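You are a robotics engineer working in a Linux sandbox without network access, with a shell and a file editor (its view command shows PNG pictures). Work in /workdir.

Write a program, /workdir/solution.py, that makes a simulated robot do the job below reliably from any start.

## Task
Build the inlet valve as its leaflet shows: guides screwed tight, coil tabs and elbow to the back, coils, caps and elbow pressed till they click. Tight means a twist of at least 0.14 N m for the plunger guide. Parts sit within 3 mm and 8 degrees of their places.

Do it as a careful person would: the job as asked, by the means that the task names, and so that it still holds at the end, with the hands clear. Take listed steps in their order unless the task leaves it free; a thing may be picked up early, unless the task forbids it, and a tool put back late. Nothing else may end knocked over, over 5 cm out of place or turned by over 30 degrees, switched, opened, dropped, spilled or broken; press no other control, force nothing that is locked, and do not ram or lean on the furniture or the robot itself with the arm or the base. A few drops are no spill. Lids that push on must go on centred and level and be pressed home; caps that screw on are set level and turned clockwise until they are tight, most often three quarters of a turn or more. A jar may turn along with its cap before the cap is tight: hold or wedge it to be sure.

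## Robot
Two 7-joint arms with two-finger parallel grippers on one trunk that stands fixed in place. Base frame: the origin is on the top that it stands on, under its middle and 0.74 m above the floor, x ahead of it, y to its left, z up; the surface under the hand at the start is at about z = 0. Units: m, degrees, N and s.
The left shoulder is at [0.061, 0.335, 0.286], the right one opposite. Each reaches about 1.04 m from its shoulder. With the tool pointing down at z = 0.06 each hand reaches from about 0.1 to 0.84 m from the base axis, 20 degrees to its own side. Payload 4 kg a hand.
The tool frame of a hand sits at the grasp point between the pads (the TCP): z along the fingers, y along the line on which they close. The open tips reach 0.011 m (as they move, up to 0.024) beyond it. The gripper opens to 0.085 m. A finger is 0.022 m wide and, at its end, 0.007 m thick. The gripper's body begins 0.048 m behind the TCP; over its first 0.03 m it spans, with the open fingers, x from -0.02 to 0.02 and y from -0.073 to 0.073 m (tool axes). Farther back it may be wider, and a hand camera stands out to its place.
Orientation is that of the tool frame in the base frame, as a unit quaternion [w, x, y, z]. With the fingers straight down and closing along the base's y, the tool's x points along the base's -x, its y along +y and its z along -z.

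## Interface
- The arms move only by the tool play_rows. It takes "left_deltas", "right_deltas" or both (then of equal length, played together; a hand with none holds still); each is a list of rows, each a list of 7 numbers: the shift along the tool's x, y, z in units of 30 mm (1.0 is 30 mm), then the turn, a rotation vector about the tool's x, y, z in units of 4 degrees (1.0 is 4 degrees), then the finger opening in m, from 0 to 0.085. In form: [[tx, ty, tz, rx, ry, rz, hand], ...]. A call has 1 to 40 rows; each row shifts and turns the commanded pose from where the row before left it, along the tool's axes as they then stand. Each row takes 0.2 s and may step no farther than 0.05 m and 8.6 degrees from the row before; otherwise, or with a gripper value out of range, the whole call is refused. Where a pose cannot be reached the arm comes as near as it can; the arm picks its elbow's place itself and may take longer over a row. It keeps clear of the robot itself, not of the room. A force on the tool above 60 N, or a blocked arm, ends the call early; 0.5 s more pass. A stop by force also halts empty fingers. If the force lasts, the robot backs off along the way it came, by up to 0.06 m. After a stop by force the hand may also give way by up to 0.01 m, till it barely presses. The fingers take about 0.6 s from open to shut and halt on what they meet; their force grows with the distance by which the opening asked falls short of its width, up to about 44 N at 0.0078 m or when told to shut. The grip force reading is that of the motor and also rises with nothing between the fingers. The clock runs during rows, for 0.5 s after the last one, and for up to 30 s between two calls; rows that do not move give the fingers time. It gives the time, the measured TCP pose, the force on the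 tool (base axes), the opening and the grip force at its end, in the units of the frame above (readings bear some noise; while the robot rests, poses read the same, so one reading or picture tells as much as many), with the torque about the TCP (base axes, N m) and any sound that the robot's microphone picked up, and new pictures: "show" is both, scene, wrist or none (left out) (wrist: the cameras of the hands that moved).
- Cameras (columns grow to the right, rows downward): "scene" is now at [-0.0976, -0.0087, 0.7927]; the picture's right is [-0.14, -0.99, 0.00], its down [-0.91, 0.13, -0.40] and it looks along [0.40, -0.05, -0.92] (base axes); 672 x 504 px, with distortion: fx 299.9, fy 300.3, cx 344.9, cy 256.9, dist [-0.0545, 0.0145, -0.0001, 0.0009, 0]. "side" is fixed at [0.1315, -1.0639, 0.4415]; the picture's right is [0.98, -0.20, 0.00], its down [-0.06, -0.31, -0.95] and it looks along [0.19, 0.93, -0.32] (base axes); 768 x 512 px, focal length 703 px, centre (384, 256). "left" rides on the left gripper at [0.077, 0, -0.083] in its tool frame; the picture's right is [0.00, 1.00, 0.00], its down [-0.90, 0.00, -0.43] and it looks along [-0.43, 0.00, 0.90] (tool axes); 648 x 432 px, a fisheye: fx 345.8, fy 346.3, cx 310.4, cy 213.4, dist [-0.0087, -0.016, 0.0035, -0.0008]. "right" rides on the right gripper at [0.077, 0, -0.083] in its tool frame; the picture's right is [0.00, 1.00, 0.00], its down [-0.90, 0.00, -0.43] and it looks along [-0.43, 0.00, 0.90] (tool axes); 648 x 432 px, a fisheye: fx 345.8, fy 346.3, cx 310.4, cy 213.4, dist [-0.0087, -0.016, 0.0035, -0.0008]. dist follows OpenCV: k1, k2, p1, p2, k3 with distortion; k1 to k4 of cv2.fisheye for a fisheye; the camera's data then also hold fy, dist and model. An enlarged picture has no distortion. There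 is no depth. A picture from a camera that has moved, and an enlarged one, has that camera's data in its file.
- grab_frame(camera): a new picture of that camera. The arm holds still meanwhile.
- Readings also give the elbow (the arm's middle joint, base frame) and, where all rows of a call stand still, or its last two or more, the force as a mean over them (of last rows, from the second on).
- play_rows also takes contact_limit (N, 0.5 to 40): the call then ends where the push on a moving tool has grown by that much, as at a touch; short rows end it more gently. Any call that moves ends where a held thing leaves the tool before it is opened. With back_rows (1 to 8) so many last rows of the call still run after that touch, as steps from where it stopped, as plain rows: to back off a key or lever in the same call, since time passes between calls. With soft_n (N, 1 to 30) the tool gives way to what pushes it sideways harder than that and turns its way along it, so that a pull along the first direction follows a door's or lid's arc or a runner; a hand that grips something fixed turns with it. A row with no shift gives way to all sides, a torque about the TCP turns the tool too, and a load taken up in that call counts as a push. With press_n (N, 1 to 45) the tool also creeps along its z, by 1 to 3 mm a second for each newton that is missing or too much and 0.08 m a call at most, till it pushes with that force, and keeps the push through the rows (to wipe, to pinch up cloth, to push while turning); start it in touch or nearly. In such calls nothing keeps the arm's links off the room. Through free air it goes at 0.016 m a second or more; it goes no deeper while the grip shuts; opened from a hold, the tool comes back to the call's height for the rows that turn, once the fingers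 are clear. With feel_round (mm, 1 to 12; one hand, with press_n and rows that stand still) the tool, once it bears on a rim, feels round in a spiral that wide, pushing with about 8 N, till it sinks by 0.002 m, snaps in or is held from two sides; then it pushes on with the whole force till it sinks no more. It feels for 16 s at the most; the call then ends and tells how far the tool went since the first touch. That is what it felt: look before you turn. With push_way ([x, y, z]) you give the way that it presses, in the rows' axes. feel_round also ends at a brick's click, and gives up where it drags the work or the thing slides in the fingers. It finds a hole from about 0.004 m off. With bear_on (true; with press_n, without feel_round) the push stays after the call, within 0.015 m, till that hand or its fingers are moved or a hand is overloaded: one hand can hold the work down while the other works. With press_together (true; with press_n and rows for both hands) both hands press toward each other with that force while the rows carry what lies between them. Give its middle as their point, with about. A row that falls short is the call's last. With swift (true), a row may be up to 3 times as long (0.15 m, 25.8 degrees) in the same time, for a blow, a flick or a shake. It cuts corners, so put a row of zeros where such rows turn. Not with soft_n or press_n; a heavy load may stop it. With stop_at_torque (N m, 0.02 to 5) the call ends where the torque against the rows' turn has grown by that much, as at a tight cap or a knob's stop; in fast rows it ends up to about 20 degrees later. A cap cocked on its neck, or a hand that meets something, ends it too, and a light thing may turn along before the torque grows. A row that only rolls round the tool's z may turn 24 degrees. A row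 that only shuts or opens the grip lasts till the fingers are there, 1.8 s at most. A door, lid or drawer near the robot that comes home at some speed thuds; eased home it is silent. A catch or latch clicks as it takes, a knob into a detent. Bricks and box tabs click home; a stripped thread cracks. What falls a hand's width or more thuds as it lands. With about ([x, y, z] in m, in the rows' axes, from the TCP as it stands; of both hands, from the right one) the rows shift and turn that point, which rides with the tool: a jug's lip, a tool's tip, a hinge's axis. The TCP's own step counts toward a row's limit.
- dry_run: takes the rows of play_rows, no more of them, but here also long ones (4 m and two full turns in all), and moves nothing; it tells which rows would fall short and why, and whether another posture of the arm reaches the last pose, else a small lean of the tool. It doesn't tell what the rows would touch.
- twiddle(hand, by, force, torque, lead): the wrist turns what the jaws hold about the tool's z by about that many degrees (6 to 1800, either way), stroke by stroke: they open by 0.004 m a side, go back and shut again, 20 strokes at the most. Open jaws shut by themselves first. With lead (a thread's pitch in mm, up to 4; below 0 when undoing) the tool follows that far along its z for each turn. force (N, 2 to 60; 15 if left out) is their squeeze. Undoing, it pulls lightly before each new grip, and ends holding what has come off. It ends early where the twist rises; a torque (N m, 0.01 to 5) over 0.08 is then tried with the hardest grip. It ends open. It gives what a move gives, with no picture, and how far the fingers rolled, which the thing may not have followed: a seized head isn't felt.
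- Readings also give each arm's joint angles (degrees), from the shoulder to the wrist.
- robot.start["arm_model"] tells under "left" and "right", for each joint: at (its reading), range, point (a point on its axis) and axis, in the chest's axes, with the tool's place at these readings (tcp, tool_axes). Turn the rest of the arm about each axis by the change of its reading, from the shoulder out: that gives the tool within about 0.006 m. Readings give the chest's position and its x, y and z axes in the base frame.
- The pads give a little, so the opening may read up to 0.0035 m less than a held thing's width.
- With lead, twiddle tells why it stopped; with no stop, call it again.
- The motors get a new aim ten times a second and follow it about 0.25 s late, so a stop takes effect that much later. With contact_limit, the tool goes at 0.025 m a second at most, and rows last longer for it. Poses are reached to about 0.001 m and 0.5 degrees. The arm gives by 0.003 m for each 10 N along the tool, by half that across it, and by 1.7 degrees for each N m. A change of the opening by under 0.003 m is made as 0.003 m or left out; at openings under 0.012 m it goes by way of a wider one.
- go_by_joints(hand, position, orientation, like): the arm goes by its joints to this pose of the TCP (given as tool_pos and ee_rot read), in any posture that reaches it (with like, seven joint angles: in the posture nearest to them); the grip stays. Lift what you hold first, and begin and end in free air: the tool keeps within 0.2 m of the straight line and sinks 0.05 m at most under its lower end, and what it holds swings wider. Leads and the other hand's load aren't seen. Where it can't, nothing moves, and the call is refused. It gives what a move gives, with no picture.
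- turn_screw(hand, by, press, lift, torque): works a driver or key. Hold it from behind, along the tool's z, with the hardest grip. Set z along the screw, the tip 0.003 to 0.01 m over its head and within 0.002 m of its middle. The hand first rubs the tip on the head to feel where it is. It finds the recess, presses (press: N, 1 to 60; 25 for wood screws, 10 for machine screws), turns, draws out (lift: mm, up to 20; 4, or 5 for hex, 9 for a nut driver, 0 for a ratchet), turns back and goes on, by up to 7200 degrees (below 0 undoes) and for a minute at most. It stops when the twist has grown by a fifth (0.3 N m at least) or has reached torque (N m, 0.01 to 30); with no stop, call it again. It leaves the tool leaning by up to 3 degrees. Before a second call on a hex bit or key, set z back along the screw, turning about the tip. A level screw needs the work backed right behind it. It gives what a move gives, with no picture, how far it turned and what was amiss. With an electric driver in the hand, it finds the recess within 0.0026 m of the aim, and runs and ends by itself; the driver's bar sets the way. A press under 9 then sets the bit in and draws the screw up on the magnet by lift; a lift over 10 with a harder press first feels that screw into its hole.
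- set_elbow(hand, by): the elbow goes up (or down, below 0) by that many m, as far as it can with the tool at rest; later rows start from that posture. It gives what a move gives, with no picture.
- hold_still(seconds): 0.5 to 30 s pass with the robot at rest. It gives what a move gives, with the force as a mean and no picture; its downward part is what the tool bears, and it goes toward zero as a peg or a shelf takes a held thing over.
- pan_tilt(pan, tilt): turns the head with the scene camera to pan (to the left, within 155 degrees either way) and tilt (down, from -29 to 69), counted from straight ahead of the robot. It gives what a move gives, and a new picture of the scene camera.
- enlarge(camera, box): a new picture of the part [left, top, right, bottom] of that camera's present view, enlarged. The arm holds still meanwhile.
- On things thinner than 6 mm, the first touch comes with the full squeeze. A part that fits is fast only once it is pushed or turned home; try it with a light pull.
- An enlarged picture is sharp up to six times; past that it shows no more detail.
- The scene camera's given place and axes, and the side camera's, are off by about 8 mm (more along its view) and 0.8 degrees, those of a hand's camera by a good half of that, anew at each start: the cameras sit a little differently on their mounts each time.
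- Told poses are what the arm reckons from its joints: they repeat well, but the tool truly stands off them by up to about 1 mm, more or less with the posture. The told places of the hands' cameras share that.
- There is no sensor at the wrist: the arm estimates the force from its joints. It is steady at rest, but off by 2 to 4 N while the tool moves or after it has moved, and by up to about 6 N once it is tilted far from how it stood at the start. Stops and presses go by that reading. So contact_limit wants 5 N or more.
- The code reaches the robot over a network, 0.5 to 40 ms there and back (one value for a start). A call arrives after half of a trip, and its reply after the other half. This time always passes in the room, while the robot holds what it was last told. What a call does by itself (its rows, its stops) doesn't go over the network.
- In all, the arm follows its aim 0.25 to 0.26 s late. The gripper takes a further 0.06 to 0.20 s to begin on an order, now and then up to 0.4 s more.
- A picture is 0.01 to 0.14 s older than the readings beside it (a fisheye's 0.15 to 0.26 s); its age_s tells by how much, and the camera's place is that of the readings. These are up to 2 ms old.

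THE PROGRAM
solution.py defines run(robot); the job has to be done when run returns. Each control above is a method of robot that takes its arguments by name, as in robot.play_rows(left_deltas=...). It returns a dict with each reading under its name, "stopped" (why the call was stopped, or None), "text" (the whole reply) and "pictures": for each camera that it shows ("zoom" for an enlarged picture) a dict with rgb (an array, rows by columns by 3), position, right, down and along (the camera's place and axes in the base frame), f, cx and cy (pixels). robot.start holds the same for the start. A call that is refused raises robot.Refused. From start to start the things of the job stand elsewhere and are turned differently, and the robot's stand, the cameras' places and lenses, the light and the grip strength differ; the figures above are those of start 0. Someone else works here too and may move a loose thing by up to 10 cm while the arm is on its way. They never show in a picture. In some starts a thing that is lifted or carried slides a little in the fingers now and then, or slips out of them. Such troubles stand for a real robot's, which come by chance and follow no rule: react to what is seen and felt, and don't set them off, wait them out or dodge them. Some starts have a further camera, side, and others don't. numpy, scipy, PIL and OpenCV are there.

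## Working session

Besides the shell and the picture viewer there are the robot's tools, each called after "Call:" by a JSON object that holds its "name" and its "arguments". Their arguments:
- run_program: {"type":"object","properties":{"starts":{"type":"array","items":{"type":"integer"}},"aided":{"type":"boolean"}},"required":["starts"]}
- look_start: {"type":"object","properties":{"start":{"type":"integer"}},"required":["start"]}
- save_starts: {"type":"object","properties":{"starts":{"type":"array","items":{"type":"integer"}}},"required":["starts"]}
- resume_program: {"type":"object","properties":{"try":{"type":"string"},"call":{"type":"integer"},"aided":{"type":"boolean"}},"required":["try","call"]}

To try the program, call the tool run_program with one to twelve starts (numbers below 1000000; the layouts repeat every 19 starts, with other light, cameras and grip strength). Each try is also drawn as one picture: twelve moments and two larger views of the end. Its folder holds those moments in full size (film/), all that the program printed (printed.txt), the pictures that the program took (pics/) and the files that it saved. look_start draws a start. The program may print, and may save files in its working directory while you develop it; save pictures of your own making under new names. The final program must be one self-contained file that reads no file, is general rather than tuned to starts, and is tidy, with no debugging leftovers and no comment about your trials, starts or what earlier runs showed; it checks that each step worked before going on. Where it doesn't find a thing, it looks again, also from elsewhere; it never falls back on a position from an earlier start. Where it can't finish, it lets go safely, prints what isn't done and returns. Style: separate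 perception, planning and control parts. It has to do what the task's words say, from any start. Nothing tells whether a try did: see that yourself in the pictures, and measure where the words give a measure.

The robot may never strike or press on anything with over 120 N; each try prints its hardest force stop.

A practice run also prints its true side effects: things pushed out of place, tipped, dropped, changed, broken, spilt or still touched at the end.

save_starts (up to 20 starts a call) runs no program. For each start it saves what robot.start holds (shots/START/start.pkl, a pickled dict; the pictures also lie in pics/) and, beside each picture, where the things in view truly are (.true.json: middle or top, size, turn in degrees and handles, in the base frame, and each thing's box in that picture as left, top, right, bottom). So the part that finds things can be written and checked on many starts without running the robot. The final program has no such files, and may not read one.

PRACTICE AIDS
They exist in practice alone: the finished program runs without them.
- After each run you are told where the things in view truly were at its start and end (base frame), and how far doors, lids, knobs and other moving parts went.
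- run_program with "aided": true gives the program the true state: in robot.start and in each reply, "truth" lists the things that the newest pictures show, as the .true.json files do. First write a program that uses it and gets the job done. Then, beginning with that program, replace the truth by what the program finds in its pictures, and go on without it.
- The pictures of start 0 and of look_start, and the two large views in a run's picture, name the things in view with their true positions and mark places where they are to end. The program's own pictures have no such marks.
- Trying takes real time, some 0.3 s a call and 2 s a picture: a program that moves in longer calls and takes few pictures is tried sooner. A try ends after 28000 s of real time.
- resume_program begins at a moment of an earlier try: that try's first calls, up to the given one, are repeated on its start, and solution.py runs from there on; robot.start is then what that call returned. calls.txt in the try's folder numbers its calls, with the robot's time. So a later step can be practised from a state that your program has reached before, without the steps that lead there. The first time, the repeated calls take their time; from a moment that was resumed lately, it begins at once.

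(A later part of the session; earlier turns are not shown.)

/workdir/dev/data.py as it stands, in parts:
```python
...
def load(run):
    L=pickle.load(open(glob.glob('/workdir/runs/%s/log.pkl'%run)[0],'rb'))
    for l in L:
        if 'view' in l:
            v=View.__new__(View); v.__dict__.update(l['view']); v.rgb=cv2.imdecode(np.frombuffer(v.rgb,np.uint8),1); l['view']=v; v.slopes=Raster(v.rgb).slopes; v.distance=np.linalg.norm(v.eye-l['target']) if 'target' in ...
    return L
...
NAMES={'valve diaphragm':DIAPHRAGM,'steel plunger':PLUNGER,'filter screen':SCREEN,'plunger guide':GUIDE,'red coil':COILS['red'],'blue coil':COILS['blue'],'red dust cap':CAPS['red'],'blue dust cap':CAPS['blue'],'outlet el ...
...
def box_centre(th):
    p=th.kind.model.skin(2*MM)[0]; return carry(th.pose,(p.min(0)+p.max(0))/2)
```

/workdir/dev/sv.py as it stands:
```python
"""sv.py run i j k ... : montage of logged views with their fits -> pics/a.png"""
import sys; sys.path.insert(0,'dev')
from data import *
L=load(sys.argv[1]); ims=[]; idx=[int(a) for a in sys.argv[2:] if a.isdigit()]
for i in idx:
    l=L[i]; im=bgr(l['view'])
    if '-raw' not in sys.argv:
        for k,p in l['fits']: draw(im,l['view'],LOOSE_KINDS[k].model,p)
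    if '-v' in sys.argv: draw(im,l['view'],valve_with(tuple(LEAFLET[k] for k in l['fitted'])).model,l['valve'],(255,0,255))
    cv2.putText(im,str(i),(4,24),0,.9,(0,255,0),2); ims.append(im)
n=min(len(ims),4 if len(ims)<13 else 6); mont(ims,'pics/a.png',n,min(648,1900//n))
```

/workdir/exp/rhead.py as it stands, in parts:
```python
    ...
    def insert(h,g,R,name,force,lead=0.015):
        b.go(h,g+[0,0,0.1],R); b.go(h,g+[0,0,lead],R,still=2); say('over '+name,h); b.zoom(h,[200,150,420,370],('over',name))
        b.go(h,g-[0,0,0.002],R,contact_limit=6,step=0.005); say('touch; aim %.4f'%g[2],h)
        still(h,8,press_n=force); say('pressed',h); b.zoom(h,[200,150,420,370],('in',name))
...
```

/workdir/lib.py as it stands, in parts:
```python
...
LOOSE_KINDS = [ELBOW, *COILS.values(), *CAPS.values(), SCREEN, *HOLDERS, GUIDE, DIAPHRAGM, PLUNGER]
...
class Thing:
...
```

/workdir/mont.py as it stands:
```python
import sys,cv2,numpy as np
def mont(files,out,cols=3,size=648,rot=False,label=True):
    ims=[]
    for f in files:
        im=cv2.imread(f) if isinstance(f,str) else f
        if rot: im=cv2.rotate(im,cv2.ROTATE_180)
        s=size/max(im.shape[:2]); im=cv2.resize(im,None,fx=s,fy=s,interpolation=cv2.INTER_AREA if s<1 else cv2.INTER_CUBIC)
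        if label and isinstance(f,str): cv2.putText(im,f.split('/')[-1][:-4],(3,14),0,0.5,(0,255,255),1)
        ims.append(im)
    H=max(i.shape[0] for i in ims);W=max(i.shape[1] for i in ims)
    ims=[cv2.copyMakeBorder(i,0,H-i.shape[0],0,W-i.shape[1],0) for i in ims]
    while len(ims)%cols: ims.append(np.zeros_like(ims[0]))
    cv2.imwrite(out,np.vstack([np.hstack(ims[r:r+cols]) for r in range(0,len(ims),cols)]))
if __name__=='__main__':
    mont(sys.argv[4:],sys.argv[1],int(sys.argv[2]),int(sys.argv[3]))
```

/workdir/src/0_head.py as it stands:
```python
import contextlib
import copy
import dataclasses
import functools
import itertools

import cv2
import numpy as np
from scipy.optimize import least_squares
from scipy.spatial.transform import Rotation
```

```bash
cd /workdir && cat > lg.sh <<'E'
#!/bin/sh
# lg.sh run from to [width] : compact log (valve tracking lines only when they fail)
f=$(ls -d runs/$1)/log.txt
sed -n "$2,$3p" $f | grep -v "  valve v\[[0-9]*\] \[" | sed -e "s/^ *[0-9.]* *[0-9]* *//; s/play_rows //; s/{'contact_limit': 7}/low/; s/  */ /g; s/\[ /[/g; s/ \]/]/g; s/stopped in row [0-9]* ([a-z]* hand): //; s/'//g; s/the force on the tool changed.*//; s/ tilt 0 hd -*0//g; s/\([0-9]\)\. /\1 /g" | cut -c1-${4:-150}
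E
./lg.sh 024_start62 1 8;  ./lg.sh 024_start62 70 128 130; grep -n "study.*plunger" runs/024_start62/log.txt | wc -l
```

```text
#1 l go_by_joints {} [359.2 469.3 479.4] F [-0.7 -2.1 -1.8] Tz -0.03 w 85.2 g 0.0 
#2 r go_by_joints {} [360.5 -469 480.] F [0.5 1.4 -3.1] Tz -0.13 w 85.2 g 0.0 
calibrate [0.5 5.7 0.6 -0.1 0.1 -0.5] valve@[271.2 -78.9 34.] sup 0.47 sh 0.00
calibrate [2.7 -2 -3.9 0.1 0.2 -0.2] valve@[270.8 -77.3 34.] sup 0.39 sh 0.00
study v[15, 16] guide@[136 -132.8 13.8] tilt 106 hd -30 sup 0.52 sh 0.36
dry 14: the arm would meet the J [62 45 -17 74 0 62 -89.]
study v[17, 18] plunger@[195.2 163.6 15.] tilt 90 hd 90 sup 0.36 sh 0.21; plunger@[192.8 229.6 16.3] tilt 84 hd 88 sup 0.27 sh 0.23
study v[19, 20] red cap@[151.1 -11 16.5] sup 0.34 sh 0.64; guide@[164.5 17 17.5] tilt 90 hd -84 sup 0.58 sh 0.12
load v[46] [0.5 0.1 0.4] 0 0.61 true-it [0.7 0 -0.8] tilt 0/0
misfit [0.4 0.1] [0.2 0.]
grip 29.8 -> 30.0 g 0.0 F [1.3 -0.8 -1.2] Tz -0.02
seated v[47, 48] diaphragm@[287.3 -113.5 58.9] tilt 1 hd 0 sup 0.53 sh 0.50 TRUE [287 -114 59.] tilt 0 yaw 110.0
misfit [0.2 0.3] [1.3 0.]
=== DO plunger (red seat) attempt 0 call 299 MB 295
study v[49, 50] 
study v[53, 54] 
study v[55, 56] plunger@[310.7 270.7 26.] sup 0.44 sh 0.24
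stock wanting {red coil: 1}
study v[57, 58] 
study v[61, 62] plunger@[197.7 205.4 15.] tilt 90 hd 94 sup 0.31 sh 0.25; plunger@[310.5 270.7 26.] sup 0.36 sh 0.31
stock wanting {red coil: 1}
study v[63, 64] 
study v[67, 68] plunger@[199.2 258.4 16.] tilt 95 hd -88 sup 0.29 sh 0.25
stock wanting {red coil: 1}
study v[69, 70] 
study v[73, 74] 
study v[75, 76] 
study v[77, 78] plunger@[310.5 270.6 26.] sup 0.45 sh 0.23
stock wanting {red coil: 1}
!!! SETBACK no plunger is to be seen call 409
=== DO plunger (red seat) attempt 1 call 410 MB 317
seated v[79, 80] None TRUE [155 -209 15.] tilt 0 yaw 81.0
study v[81, 82] plunger@[196.1 229.3 16.5] tilt 97 hd -94 sup 0.28 sh 0.20
plan right final True lean 13/70 open 24.0/24.0 cost 4.1 goal [287.1 -45 58.3] grip [21.3 0 29.1] TRUE [311 270 26.] tilt 0 yaw 65
hoverfit v[83] [-0.7 -0.5 -0.] 0.34 was 0.28
#440 r low [196.3 218.1 39.] F [-0.1 -0.5 1.7] Tz -0.03 w 24.1 g 0.0 
grip -1.0 -> 0.0 g 42.9 F [0 -0.6 1.8] Tz -0.03
grip 24.0 -> 24.1 g 0.1 F [-0.3 -0.4 1.8] Tz -0.05
!!! SETBACK the fingers did not shut well on the plunger call 442
=== DO plunger (red seat) attempt 2 call 443 MB 317
seated v[84, 85] None TRUE [155 -209 15.] tilt 0 yaw 81.0
study v[86, 87] 
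study v[90, 91] 
study v[92, 93] 
dry 19: the arm would meet the J [98 39 30 91 167 -46 -37.]
study v[94, 95] 
dry 2: the arm would meet the r J [115 41 44 107 -41 14 -175.]
dry 2: the arm would meet the r J [115 41 44 107 -41 14 -175.]
dry 28: the arm would meet the J [115 41 44 107 -41 14 -175.]
dry 28: the arm would meet the J [115 41 44 107 -41 14 -175.]
dry 28: the arm would meet the J [115 41 44 107 -41 14 -175.]
study v[96, 97] 
study v[98, 99] plunger@[193.1 230.3 17.6] tilt 79 hd 86 sup 0.31 sh 0.20
stock wanting {red coil: 1, plunger: 1}
dry 9: the arm would meet the r J [90 43 31 83 -36 56 -108.]
study v[100, 101] 
study v[104, 105] diaphragm@[194.2 174.2 19.9] tilt 109 hd 180 sup 0.30 sh 0.29
#575 r go_by_joints {} [360.4 -468.2 479.9] F [0.5 2.5 -0.6] Tz -0.06 w 24.1 g 0.1 
#577 r go_by_joints {} [360.7 -468 479.8] F [0.4 2.5 -0.6] Tz -0.05 w 24.1 g 0.1 
#579 r go_by_joints {} [360.7 -468 479.8] F [0.5 2.7 -0.5] Tz -0.06 w 24.1 g 0.0 
32
```

```bash
cd /workdir && python3 dev/sv.py 024_start62 17 18 49 50 55 56 57 58
```

```text
(no output)
```

View /workdir/pics/a.png

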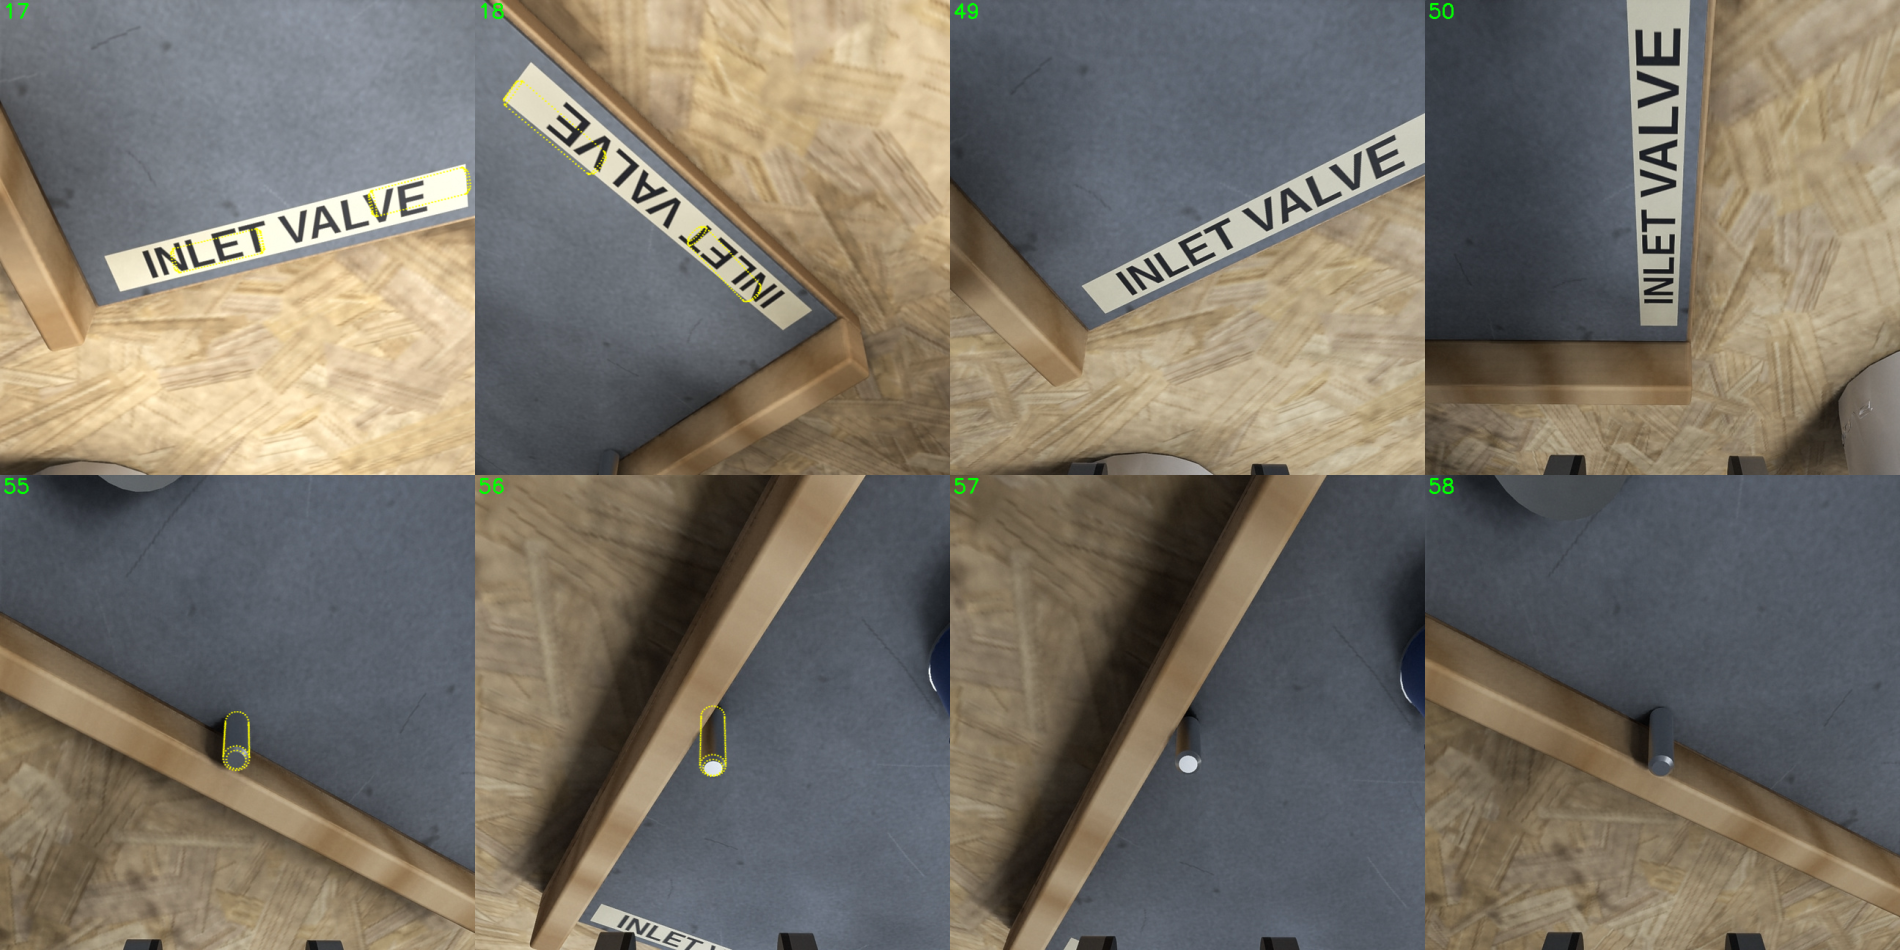

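```bash
cd /workdir && ./lg.sh 024_start61 36 160 135 | grep -v "^dry\|^ELBOW\|^grip\|^stock"
```

```text
plan right final True lean 45/0 open 29.8/29.8 cost 3.2 goal [286.5 -49.7 51.1] grip [0 0 31.5] TRUE [174 175 13.] tilt 45 yaw -89.0
hoverfit v[31] [2 -0.3 0.] 0.6 was 0.6
#190 r low [160.1 174.5 28.9] F [0.1 -0.1 2.] Tz 0.13 w 30.0 g 0.0 
load v[32] [-0.4 -0.9 -0.3] 1 0.5 true-it [2.3 0.5 -2.2] tilt 1/1
#200 r low [287.1 -48.4 84.8] F [0.6 -0.7 1.6] Tz 0.09 w 14.0 g 16.5 STOP 
#201 r {press_n: 9, feel_round: 3} [289.3 -47.8 81.4] F [-0.3 -2.2 -1.] Tz -0.06 w 14.0 g 16.9 STOP it sank and bears again, or is held
load v[33] [-0.1 -0 -0.1] 1 0.37 true-it [2.7 1 -3.3] tilt 9/2
misfit [2.8 -0.9] [2 0.]
load v[34] [0.2 0.2 0.1] 1 0.44 true-it [2.5 1.1 -3.2] tilt 7/1
#209 r low [284.8 -49.3 84.8] F [0 -1 1.3] Tz 0.1 w 14.0 g 16.5 STOP 
#210 r {press_n: 9, feel_round: 3} [288.4 -49.8 81.8] F [0.5 0.7 -0.6] Tz -0.08 w 14.0 g 16.2 STOP it sank and bears again, or is held 
load v[35] [-0.1 0.1 -0.1] 1 0.39 true-it [2.6 1.1 -2.9] tilt 6/2
misfit [2.9 -0.5] [1.6 0.]
load v[36] [-0.2 -0.1 -0.2] 0 0.44 true-it [2.8 0.1 -2.8] tilt 4/0
#218 r low [284.8 -48.4 84.3] F [-0.3 -1 2.1] Tz 0.09 w 14.0 g 16.7 STOP 
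#219 r {press_n: 9, feel_round: 3} [286.5 -48.6 81.9] F [0.2 -0.5 -0.2] Tz -0.06 w 14.0 g 16.1 STOP it sank and bears again, or is held
load v[37] [-0.6 -0 -0.5] 2 0.43 true-it [3.4 0.5 -3.2] tilt 3/1
misfit [2.6 0.3] [1 0.]
!!! SETBACK the diaphragm (red seat) does not go in call 221
#231 r low [363.8 -280.1 39.9] F [0.9 -1.3 2.3] Tz 0.11 w 14.0 g 16.2 STOP 
=== DO diaphragm (red seat) attempt 1 call 233 MB 291
seated v[38, 39] None TRUE [363 -282 19.] tilt 0 yaw -28.0
study v[40, 41] diaphragm@[288 -344.8 18.5] sup 0.64 sh 0.43
plan left final True lean 0/0 open 29.8/29.8 cost 4.2 goal [286.9 -49.2 51.3] grip [0 0 31.5] TRUE [288 -344 19.] tilt 0 yaw 66.0
hoverfit v[42] [-0.6 0.6 0.] 0.79 was 0.64
#262 l low [287.3 -344.6 42.6] F [1.2 0.7 -0.6] Tz -0.08 w 29.6 g 0.0 
load v[43] [-0.2 0.4 -0.2] 0 0.63 true-it [-0.7 -0.3 0.5] tilt 0/0
#273 l low [286.5 -49.5 82.5] F [-2.1 -2.1 2.5] Tz -0.05 w 14.0 g 16.4 
load v[44] [0.1 -0.1 0.] 0 0.64 true-it [-0.5 -0.2 -0.4] tilt 0/0
misfit [0.5 0.6] [0.4 0.]
seated v[45, 46] diaphragm@[286.4 -49.3 58.7] tilt 1 hd -1 sup 0.59 sh 0.58 TRUE [287 -49 59.] tilt 0 yaw 95.0
misfit [0.3 -0.] [0.5 0.]
=== DO diaphragm (blue seat) attempt 0 call 288 MB 291
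study v[49, 50] diaphragm@[363.6 -282.9 18.5] sup 0.28 sh 0.40
plan left final True lean 0/0 open 29.8/29.8 cost 2.7 goal [284.8 -117.2 51.2] grip [0 0 31.5] TRUE [363 -282 19.] tilt 0 yaw -28.0
hoverfit v[51] [-1.6 0.1 0.] 0.8 was 0.28
#320 l low [361.9 -282.7 41.4] F [-0.3 1.2 -1.] Tz -0.07 w 30.0 g 0.0 
load v[52] [-0.2 0.2 -0.2] 0 0.72 true-it [1.3 -0.4 -0.5] tilt 0/0
#330 l low [284.6 -116.8 81.5] F [0.2 0.7 -1.] Tz -0.17 w 13.6 g 16.0 
load v[53] [-0.1 0.2 -0.1] 1 0.66 true-it [1 -0.2 -1.2] tilt 1/1
misfit [0.7 -1.] [0.9 0.]
seated v[54, 55] diaphragm@[284.9 -116.9 58.8] tilt 1 hd -1 sup 0.59 sh 0.53 TRUE [285 -117 59.] tilt 0 yaw -30.0
misfit [0.2 0.1] [0.8 0.]
=== DO plunger (red seat) attempt 0 call 341 MB 294
study v[56, 57] blue coil@[406 -33.5 27.] tilt 0 hd 31 sup 0.74 sh 0.45; plunger@[369.7 21.9 26.] sup 0.41 sh 0.34
plan left final True lean 0/0 open 24.0/24.0 cost 0.3 goal [285.7 -49 58.3] grip [0 0 34.8] TRUE [370 22 26.] tilt 0 yaw -159.0
hoverfit v[58] [-0.1 -0.4 -0.] 0.79 was 0.41
#356 l low [369.9 21.8 46.6] F [-1.3 -1.4 -1.8] Tz -0.02 w 24.0 g 0.0 
load v[59] [-0.5 -0 5.7] 30 0.54 true-it [1.3 0 -5.] tilt 0/30
load v[60] [-3.2 0.1 -5.4] 0 0.45 true-it [4 0.4 0.6] tilt 30/0
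load v[61] [-0.4 -0.5 -0.3] 0 0.44 true-it [4.3 0.6 0.8] tilt 30/0
#370 l low [298.5 -56.6 93.6] F [1.7 -0.4 1.] Tz 0.02 w 8.0 g 57.2 STOP 
#371 l {press_n: 9, feel_round: 3} [306.6 -58.9 92.] F [-1.2 -0.9 5.1] Tz -0.04 w 8.0 g 56.9 
load v[62] [-0.8 0.3 -0.7] 0 0.57 true-it [4.7 -0.5 0.8] tilt 32/2
misfit [8.1 5.2] [1.5 0.]
load v[63] [0.5 -0.1 0.4] 0 0.49 true-it [4.5 -0.3 0.3] tilt 30/0
#379 l low [299 -56.5 92.9] F [-0.6 -1.3 0.1] Tz -0.07 w 8.0 g 56.8 STOP 
#380 l {press_n: 9, feel_round: 3} [300.2 -56.9 91.5] F [0.7 -5.2 4.4] Tz -0.04 w 7.6 g 57.0 
load v[64] [3.6 0.3 6.8] 0 0.61 true-it [0.9 0.1 -6.4] tilt 27/1
misfit [2.8 -3.7] [0.7 0.]
load v[65] [-0.2 -0.1 -0.1] 0 0.4 true-it [1.3 0 -6.1] tilt 28/0
#388 l low [299.1 -56.9 100.7] F [-1.4 -2.2 -1.9] Tz -0.15 w 7.6 g 56.4 STOP 
#389 l {press_n: 9, feel_round: 3} [299.1 -57.1 92.4] F [-3.2 -1.8 0.7] Tz -0.18 w 7.6 g 56.6 STOP it sank and bears again, or is held 
load v[66] [-0 0 -0.] 0 0.49 true-it [1.7 0 -6.3] tilt 29/1
misfit [0.3 -2.2] [1.2 0.]
seated v[67, 68] None TRUE [291 -52 75.] tilt 31 yaw -154.0
!!! SETBACK the plunger (red seat) is not at home call 399
=== DO plunger (red seat) attempt 1 call 400 MB 294
seated v[69, 70] None TRUE [291 -52 75.] tilt 31 yaw -154.0
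study v[71, 72] plunger@[232.5 68.6 26.] sup 0.38 sh 0.30
plan left final True lean 0/0 open 24.0/24.0 cost 0.5 goal [286 -48.6 58.2] grip [0 0 34.8] TRUE [233 69 26.] tilt 0 yaw 141.0
hoverfit v[73] [0 0.1 0.] 0.78 was 0.38
#419 l low [232.4 68.8 45.9] F [0.1 -1.5 -0.4] Tz -0.29 w 24.4 g 0.1 
load v[74] [0.3 -0.3 0.2] 0 0.41 true-it [-1.2 0.9 0.1] tilt 0/0
#428 l low [285.4 -48.6 106.1] F [-1.4 -0.6 1.1] Tz -0.14 w 8.0 g 57.0 STOP 
#429 l {press_n: 9, feel_round: 3} [279.6 -48.7 100.5] F [0 -1.3 -0.4] Tz -0.04 w 8.0 g 57.0 STOP it sank and bears again, or is held f
load v[75] [-0.2 0 -0.2] 0 0.4 true-it [-0.8 0.8 -0.4] tilt 1/0
misfit [6.1 7.6] [0.5 0.]
load v[76] [0 -0.1 0.] 0 0.38 true-it [-0.3 1.1 -0.6] tilt 1/0
#437 l low [286.6 -48.2 92.3] F [0 -1.1 0.8] Tz -0.13 w 8.0 g 56.6 
load v[77] [-0.1 -0.1 -0.1] 0 0.51 true-it [0.2 0.9 -0.5] tilt 1/0
misfit [0.6 -0.3] [0.3 0.]
```

```bash
cd /workdir && cat > dev/loads.py <<'E'
"""collect all in-hand views with truth -> dev/loads.pkl"""
import sys; sys.path.insert(0,'dev')
from data import *
import os
out=[]
for d in sorted(glob.glob('runs/02[2-9]_*/log.pkl')+glob.glob('runs/03*/log.pkl')):
    run=d.split('/')[1]; L=pickle.load(open(d,'rb')); first=None; n=0
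    for i,l in enumerate(L):
        if not l['load']: first=None; continue
        if first is None or first[0]!=l['load'][0]: first=l['load']; n+=1
        k=LOOSE_KINDS[first[0]]; tool=l['view']['tool']; nom=Thing(k,tool@first[1]); c=box_centre(nom)
        T=[t for t in l['truth'] or [] if NAMES.get(t['name']) is k]
        t=min(T,key=lambda t:np.linalg.norm(c-t['centre']),default=None)
        if t is None: continue
        out.append(dict(run=run,i=i,n=n,l=l,nominal=first[1],t=t,off=(t['centre']-c)@tool[:3,:3],tilt=nom.tilt,down=-tool[2,:3]))
pickle.dump(out,open('dev/loads.pkl','wb')); print(len(out))
for o in out:
    if np.abs(o['off']).max()>.0018 or abs(o['t']['tilt']-o['tilt'])>4 and abs(180-o['t']['tilt']-o['tilt'])>4:
        print(o['run'][-2:],o['n'],o['i'],LOOSE_KINDS[o['l']['load'][0]].name,(o['off']*1e3).round(1),o['t']['tilt'],round(o['tilt']),o['down'].round(1)[[0,2]])
E
python3 dev/loads.py | sed 's/  */ /g; s/\[ /[/g' | awk '{k=$1" "$2; if(k!=p){printf "\n%s",$0; c=0} else if(++c<2) {$1=$2=$4=""; printf " |%s",$0}; p=k}'
```

```text
391
t0 6 80 plunger [1.9 0.8 0.5] 178 0 [0.8 0.6] |  82  [2.2 -0. 0.9] 179 0 [0.8 0.6]
t0 15 178 blue coil [2.2 -0.5 0.6] 0 0 [-0. 1.]
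t0 19 209 blue cap [-2.4 -0. -1.3] 0 0 [-0. 1.]
58 8 86 guide [0.2 0.1 1.9] 1 0 [-0.9 0.3]
59 2 22 elbow [1.9 0.1 1.7] 1 0 [0.5 0.9]
59 7 60 guide [2.4 -0.2 0.1] 105 106 [0. 1.]
59 9 68 guide [2.2 0.5 -0.3] 0 0 [0. 1.] |  69  [2.4 0.2 -0.6] 0 1 [0. 1.]
59 13 101 red coil [2. 1.1 -0.5] 0 0 [0. 1.]
59 18 170 blue cap [2.2 -1.1 -1. ] 0 0 [-0. 1.]
61 2 32 diaphragm [1.9 -0.4 -2.5] 1 0 [-0. 1.] |  33  [2.3 0. -3.6] 9 1 [0. 1.]
63 11 92 red coil [2. -0.3 0.8] 0 0 [-0. 1.]
66 3 34 elbow [3.2 0.5 2.1] 1 0 [0.9 0.5] |  35  [3.7 0.6 1.8] 1 0 [0.9 0.5]
66 4 48 diaphragm [0.3 0.5 -2.1] 13 0 [0. 1.]
66 6 58 diaphragm [-1.8 0.3 -0.4] 34 35 [-0.9 0.5]
66 7 63 diaphragm [1. 0.4 -1.5] 23 1 [-0. 1.] |  64  [1. 0. -1.2] 1 21 [0.4 0.9]
66 10 89 plunger [1.2 0.3 -1.9] 179 1 [0.8 0.6] |  90  [1.1 0.2 -2.4] 179 1 [0.8 0.6]
66 14 148 guide [-1.4 0.7 2.2] 81 81 [0.3 1. ] |  149  [-1. -0.5 2.7] 86 86 [0.4 0.9]
67 3 56 elbow [-1.1 0.1 1.8] 1 0 [0.9 0.5]
67 8 105 plunger [-2.1 0.3 -0.9] 0 0 [0. 1.] |  106  [-2.2 0.3 -0.4] 0 0 [-0. 1.]
67 16 162 blue coil [2.2 0. -0.6] 1 0 [-0. 1.] |  163  coil [2. 0.1 0.4] 0 0 [-0. 1.]
67 21 195 red cap [2. -0.2 -0.4] 0 0 [0. 1.]
72 1 32 elbow [1.9 -0.2 0.7] 89 90 [-0. 1.]
72 3 47 diaphragm [0.2 -1.1 -2.5] 15 2 [0.2 1. ] |  48  [0.2 -0.9 -2.8] 14 1 [0.2 1. ]
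72 4 57 diaphragm [3.2 -0. -0.1] 1 0 [-0. 1.] |  58  [2.4 0.3 -2.9] 1 0 [0. 1.]
72 10 101 guide [1.9 -0.6 0.4] 0 1 [0. 1.] |  102  [1.9 -0.7 -0.1] 0 1 [0. 1.]
72 12 114 guide [2.1 -0.4 0.7] 1 0 [-0. 1.] |  115  [2.7 -0.2 -0.1] 0 1 [0. 1.]
72 14 127 red coil [-1. -0. 2.] 1 0 [0.7 0.7]
72 15 131 red coil [1.9 -0.2 -0.1] 1 0 [0. 1.] |  132  coil [1.8 0.3 -0.9] 0 1 [-0. 1.]
72 19 172 red cap [2.8 0.9 0.7] 0 0 [-0. 1.] |  173  cap [2.7 0.3 0.5] 0 0 [-0. 1.]
72 20 181 blue cap [3.2 0.7 -0.5] 0 0 [-0. 1.] |  182  cap [3.1 0.6 -0. ] 0 0 [0. 1.]
```

```bash
cd /workdir && ./lg.sh 024_start67 5 98 150 | grep -v "^ELBOW\|^grip\|^stock"; ./lg.sh 024_start67 146 160 150
```

```text
study v[15, 16] guide@[144.1 2 13.9] tilt 106 hd -60 sup 0.49 sh 0.38
study v[17, 18] plunger@[169.9 -159.1 15.] sup 0.48 sh 0.34
study v[19, 20] guide@[239.3 388.1 24.8] tilt 106 hd 120 sup 0.51 sh 0.30
=== DO elbow (outlet) attempt 0 call 100 MB 293
study v[21, 22] elbow@[311.3 261.1 20.] tilt 90 hd -126 sup 0.66 sh 0.61; screen@[310.5 322.1 21.] sup 0.50 sh 0.40; plunger@[364.6 277.9 26.] sup 0.4
plan right final True lean 30/60 open 51.2/57.2 cost 4.9 goal [320 70.9 36.] grip [11.6 -18.1 35.5] TRUE [311 260 20.] tilt 90 yaw -140.0
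hoverfit v[23] [-0.1 0.2 0.] 0.72 was 0.66
#132 r low [326.4 250.3 37.8] F [-1 1.4 1.] Tz 0.25 w 51.2 g 0.0 
load v[24] [-0 -1.2 -0.] 0 0.6 true-it [0.3 1.2 0.1] tilt 0/0
#146 r low [330.7 52.3 80.7] F [-1.4 3.1 1.] Tz 0.07 w 41.1 g 53.0 STOP 
#147 r {press_n: 9, feel_round: 3} [331 53 77.2] F [-0.5 -0.9 0.7] Tz 0.13 w 41.1 g 53.2 STOP it sank and bears again, or is held fro 
load v[25] [0.1 -0.5 0.1] 0 0.64 true-it [0.8 1.3 -0.6] tilt 1/1
misfit [2.7 5.1] [0.5 0.5]
load v[26] [-0.1 0.4 -0.] 0 0.62 true-it [1.2 1 -0.1] tilt 0/0
load v[27] [-0 -0.1 -0.] 0 0.63 true-it [1 1.1 -0.1] tilt 1/0
#160 r low [335.8 46.4 83.5] F [-0.3 1.5 1.] Tz 0.1 w 41.1 g 52.8 STOP 
#161 r {press_n: 9, feel_round: 3} [336 46.9 78.4] F [-0.4 -1.8 2.1] Tz 0.06 w 41.1 g 53.1 STOP it sank and bears again, or is held fro 
load v[28] [0.3 0 0.2] 0 0.62 true-it [0.6 0.9 -0.6] tilt 3/3
misfit [2.9 7.1] [3.3 2.2]
load v[29] [-0.3 -0 -0.1] 0 0.61 true-it [0.7 1 0.2] tilt 0/0
#170 r low [334.9 47.8 80.8] F [0.4 3 0.8] Tz 0.25 w 41.1 g 53.1 STOP 
#171 r {press_n: 9, feel_round: 3} [335.3 48.4 77.2] F [0.1 1.2 2.] Tz 0.09 w 41.1 g 52.7 STOP it sank and bears again, or is held fro 
load v[30] [0.1 -0.1 0.1] 0 0.62 true-it [0.3 0.9 -0.1] tilt 1/1
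misfit [2.6 4.9] [0.9 0.1]
!!! SETBACK the elbow (outlet) does not go in call 173
#183 r low [423.2 72.5 49.8] F [0.2 0.2 3.1] Tz 0.18 w 41.1 g 53.2 STOP 
=== DO elbow (outlet) attempt 1 call 185 MB 293
valve v[31] None None
valve v[32] None None
!!! SETBACK the valve is not where it was call 193
seated v[34, 35] None TRUE [422 72 20.] tilt 90 yaw 160.0
study v[38, 39] elbow@[423 73.2 20.] tilt 90 hd 31 sup 0.53 sh 0.57
plan right final True lean 30/60 open 57.2/57.2 cost 4.2 goal [348.5 65.9 36.2] grip [11.6 -18.1 35.5] TRUE [422 72 20.] tilt 90 yaw 160.0
hoverfit v[40] [-0 -0.7 0.] 0.63 was 0.53
#236 r low [413.9 88.3 37.7] F [2 2.5 0.] Tz -0.1 w 56.7 g 0.1 
load v[41] [-0.9 -1.3 -0.6] 1 0.6 true-it [1.3 1.4 -0.7] tilt 2/1
#250 r low [359.9 45.1 82.7] F [0.5 0.1 2.7] Tz 0.23 w 41.6 g 44.4 STOP 
#251 r {press_n: 9, feel_round: 3} [359.2 46 76.] F [0.8 1 1.6] Tz 0.41 w 41.1 g 43.4 STOP it sank and bears again, or is held fro 
load v[42] [0.1 0.1 0.1] 0 0.65 true-it [1.3 1.6 -0.1] tilt 2/3
misfit [2.6 6.] [3.1 -2.9]
load v[43] [-0.1 -0.1 -0.1] 0 0.63 true-it [1.5 1.1 -0.1] tilt 2/0
#259 r low [359.9 44.6 82.4] F [-0.4 2 2.] Tz 0.15 w 41.1 g 44.1 STOP 
#260 r {press_n: 9, feel_round: 3} [360.5 47.3 77.6] F [0.3 -1.4 1.2] Tz 0.18 w 41.1 g 43.4 STOP it sank and bears again, or is held fro 
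load v[44] [-0.2 0 -0.1] 0 0.66 true-it [1.2 1 -1.] tilt 2/2
misfit [3.4 7.3] [2 0.4]
load v[45] [0.1 -0.4 0.1] 0 0.64 true-it [0.9 0.9 -0.5] tilt 2/0
#268 r low [360.1 43.9 82.4] F [-0.3 1.4 -1.3] Tz 0.08 w 41.1 g 43.7 STOP 
#269 r {press_n: 9, feel_round: 3} [359.5 47.4 77.8] F [-1.3 -0.2 -0.1] Tz -0.01 w 41.1 g 43.9 STOP it sank and bears again, or is held fro 
load v[46] [-0.3 0.2 -0.2] 0 0.65 true-it [1.4 1.6 -0.8] tilt 1/1
misfit [2.9 7.1] [1 -0.1]
!!! SETBACK the elbow (outlet) does not go in call 271
#277 r low [442.3 71.6 48.1] F [0.6 1.5 1.8] Tz 0.18 w 41.1 g 42.9 STOP 
=== DO elbow (outlet) attempt 2 call 279 MB 300
seated v[47, 48] None TRUE [441 72 20.] tilt 90 yaw 145.0
study v[51, 52] elbow@[442.5 72.8 20.3] tilt 90 hd 64 sup 0.56 sh 0.57
study v[53, 54] elbow@[442.4 72.6 20.] tilt 90 hd 64 sup 0.61 sh 0.58
plan right final True lean 30/60 open 57.2/57.2 cost 4.8 goal [348.5 65.1 36.6] grip [11.6 -18.1 35.5] TRUE [441 72 20.] tilt 90 yaw 145.0
hoverfit v[55] [0 -0.3 0.] 0.69 was 0.61
#337 r low [426.3 80 38.3] F [1.3 1.4 0.6] Tz 0.1 w 57.2 g 0.2 
load v[56] [-0.5 -0.6 -0.3] 0 0.46 true-it [-0.6 0.8 2.1] tilt 1/0
#350 r low [359.3 43.9 79.4] F [-0.6 2.8 1.] Tz 0.15 w 41.1 g 42.9 STOP 
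#351 r {press_n: 9, feel_round: 3} [359.4 42 75.3] F [0.4 3.2 -0.1] Tz 0.2 w 41.1 g 53.0 STOP it sank and bears again, or is held fro 
load v[57] [-0.2 -0.3 -0.1] 0 0.54 true-it [-0.7 1.6 2.1] tilt 3/3
misfit [1.2 4.6] [2.9 -0.9]
dry 18: the arm would meet the J [-19 -0 6 75 0 100 -66.]
#465 r go_by_joints {} [360.2 -468.4 479.6] F [2.3 1.6 -0.4] Tz 0.1 w 29.9 g 0.1 
dry 13: the arm would meet the J [-19 -0 6 75 0 100 -66.]
dry 21: the arm would meet the J [-19 -0 6 75 0 100 -66.]
dry 17: the arm would meet the J [-19 -0 6 75 0 100 -66.]
dry 15: the arm would meet the J [-19 -0 6 75 0 100 -66.]
dry 15: the arm would meet the J [-19 -0 6 75 0 100 -66.]
dry 13: the arm would meet the J [-19 -0 6 75 0 100 -66.]
dry 21: the arm would meet the J [-19 -0 6 75 0 100 -66.]
dry 17: the arm would meet the J [-19 -0 6 75 0 100 -66.]
#475 r go_by_joints {} [360.2 -468.4 479.5] F [2.3 1.6 -0.5] Tz 0.11 w 29.9 g 0.1 
!!! SETBACK the right arm does not reach its goal call 475
=== DO diaphragm (blue seat) attempt 1 call 476 MB 300
```

```bash
cd /workdir && ls && wc -l src/* && cat build.sh
```

```text
build.sh
dev
exp
lg.sh
lib.py
lm.py
log.txt
mont.py
pics
pr.sh
runs
shots
solution.py
src
start0
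    12 src/0_head.py
   357 src/a_geometry.py
   229 src/b_catalogue.py
   162 src/c_views.py
    95 src/d_bench.py
   105 src/d_finding.py
   202 src/d_spotting.py
   147 src/d_studying.py
    80 src/e_kinematics.py
    96 src/f_planning.py
   242 src/f_plans.py
   176 src/g_control.py
   165 src/h_scouting.py
   207 src/i_handling.py
   114 src/j_job.py
  2389 total
#!/bin/sh
# build.sh            -> solution.py (final form)
# build.sh dev/x.py   -> solution.py with the dev file(s) appended
cd /workdir
cat src/0_head.py src/[a-z]_*.py > lib.py
cat lib.py "$@" > solution.py
python3 -c "import ast;ast.parse(open('solution.py').read())" && wc -l solution.py
```

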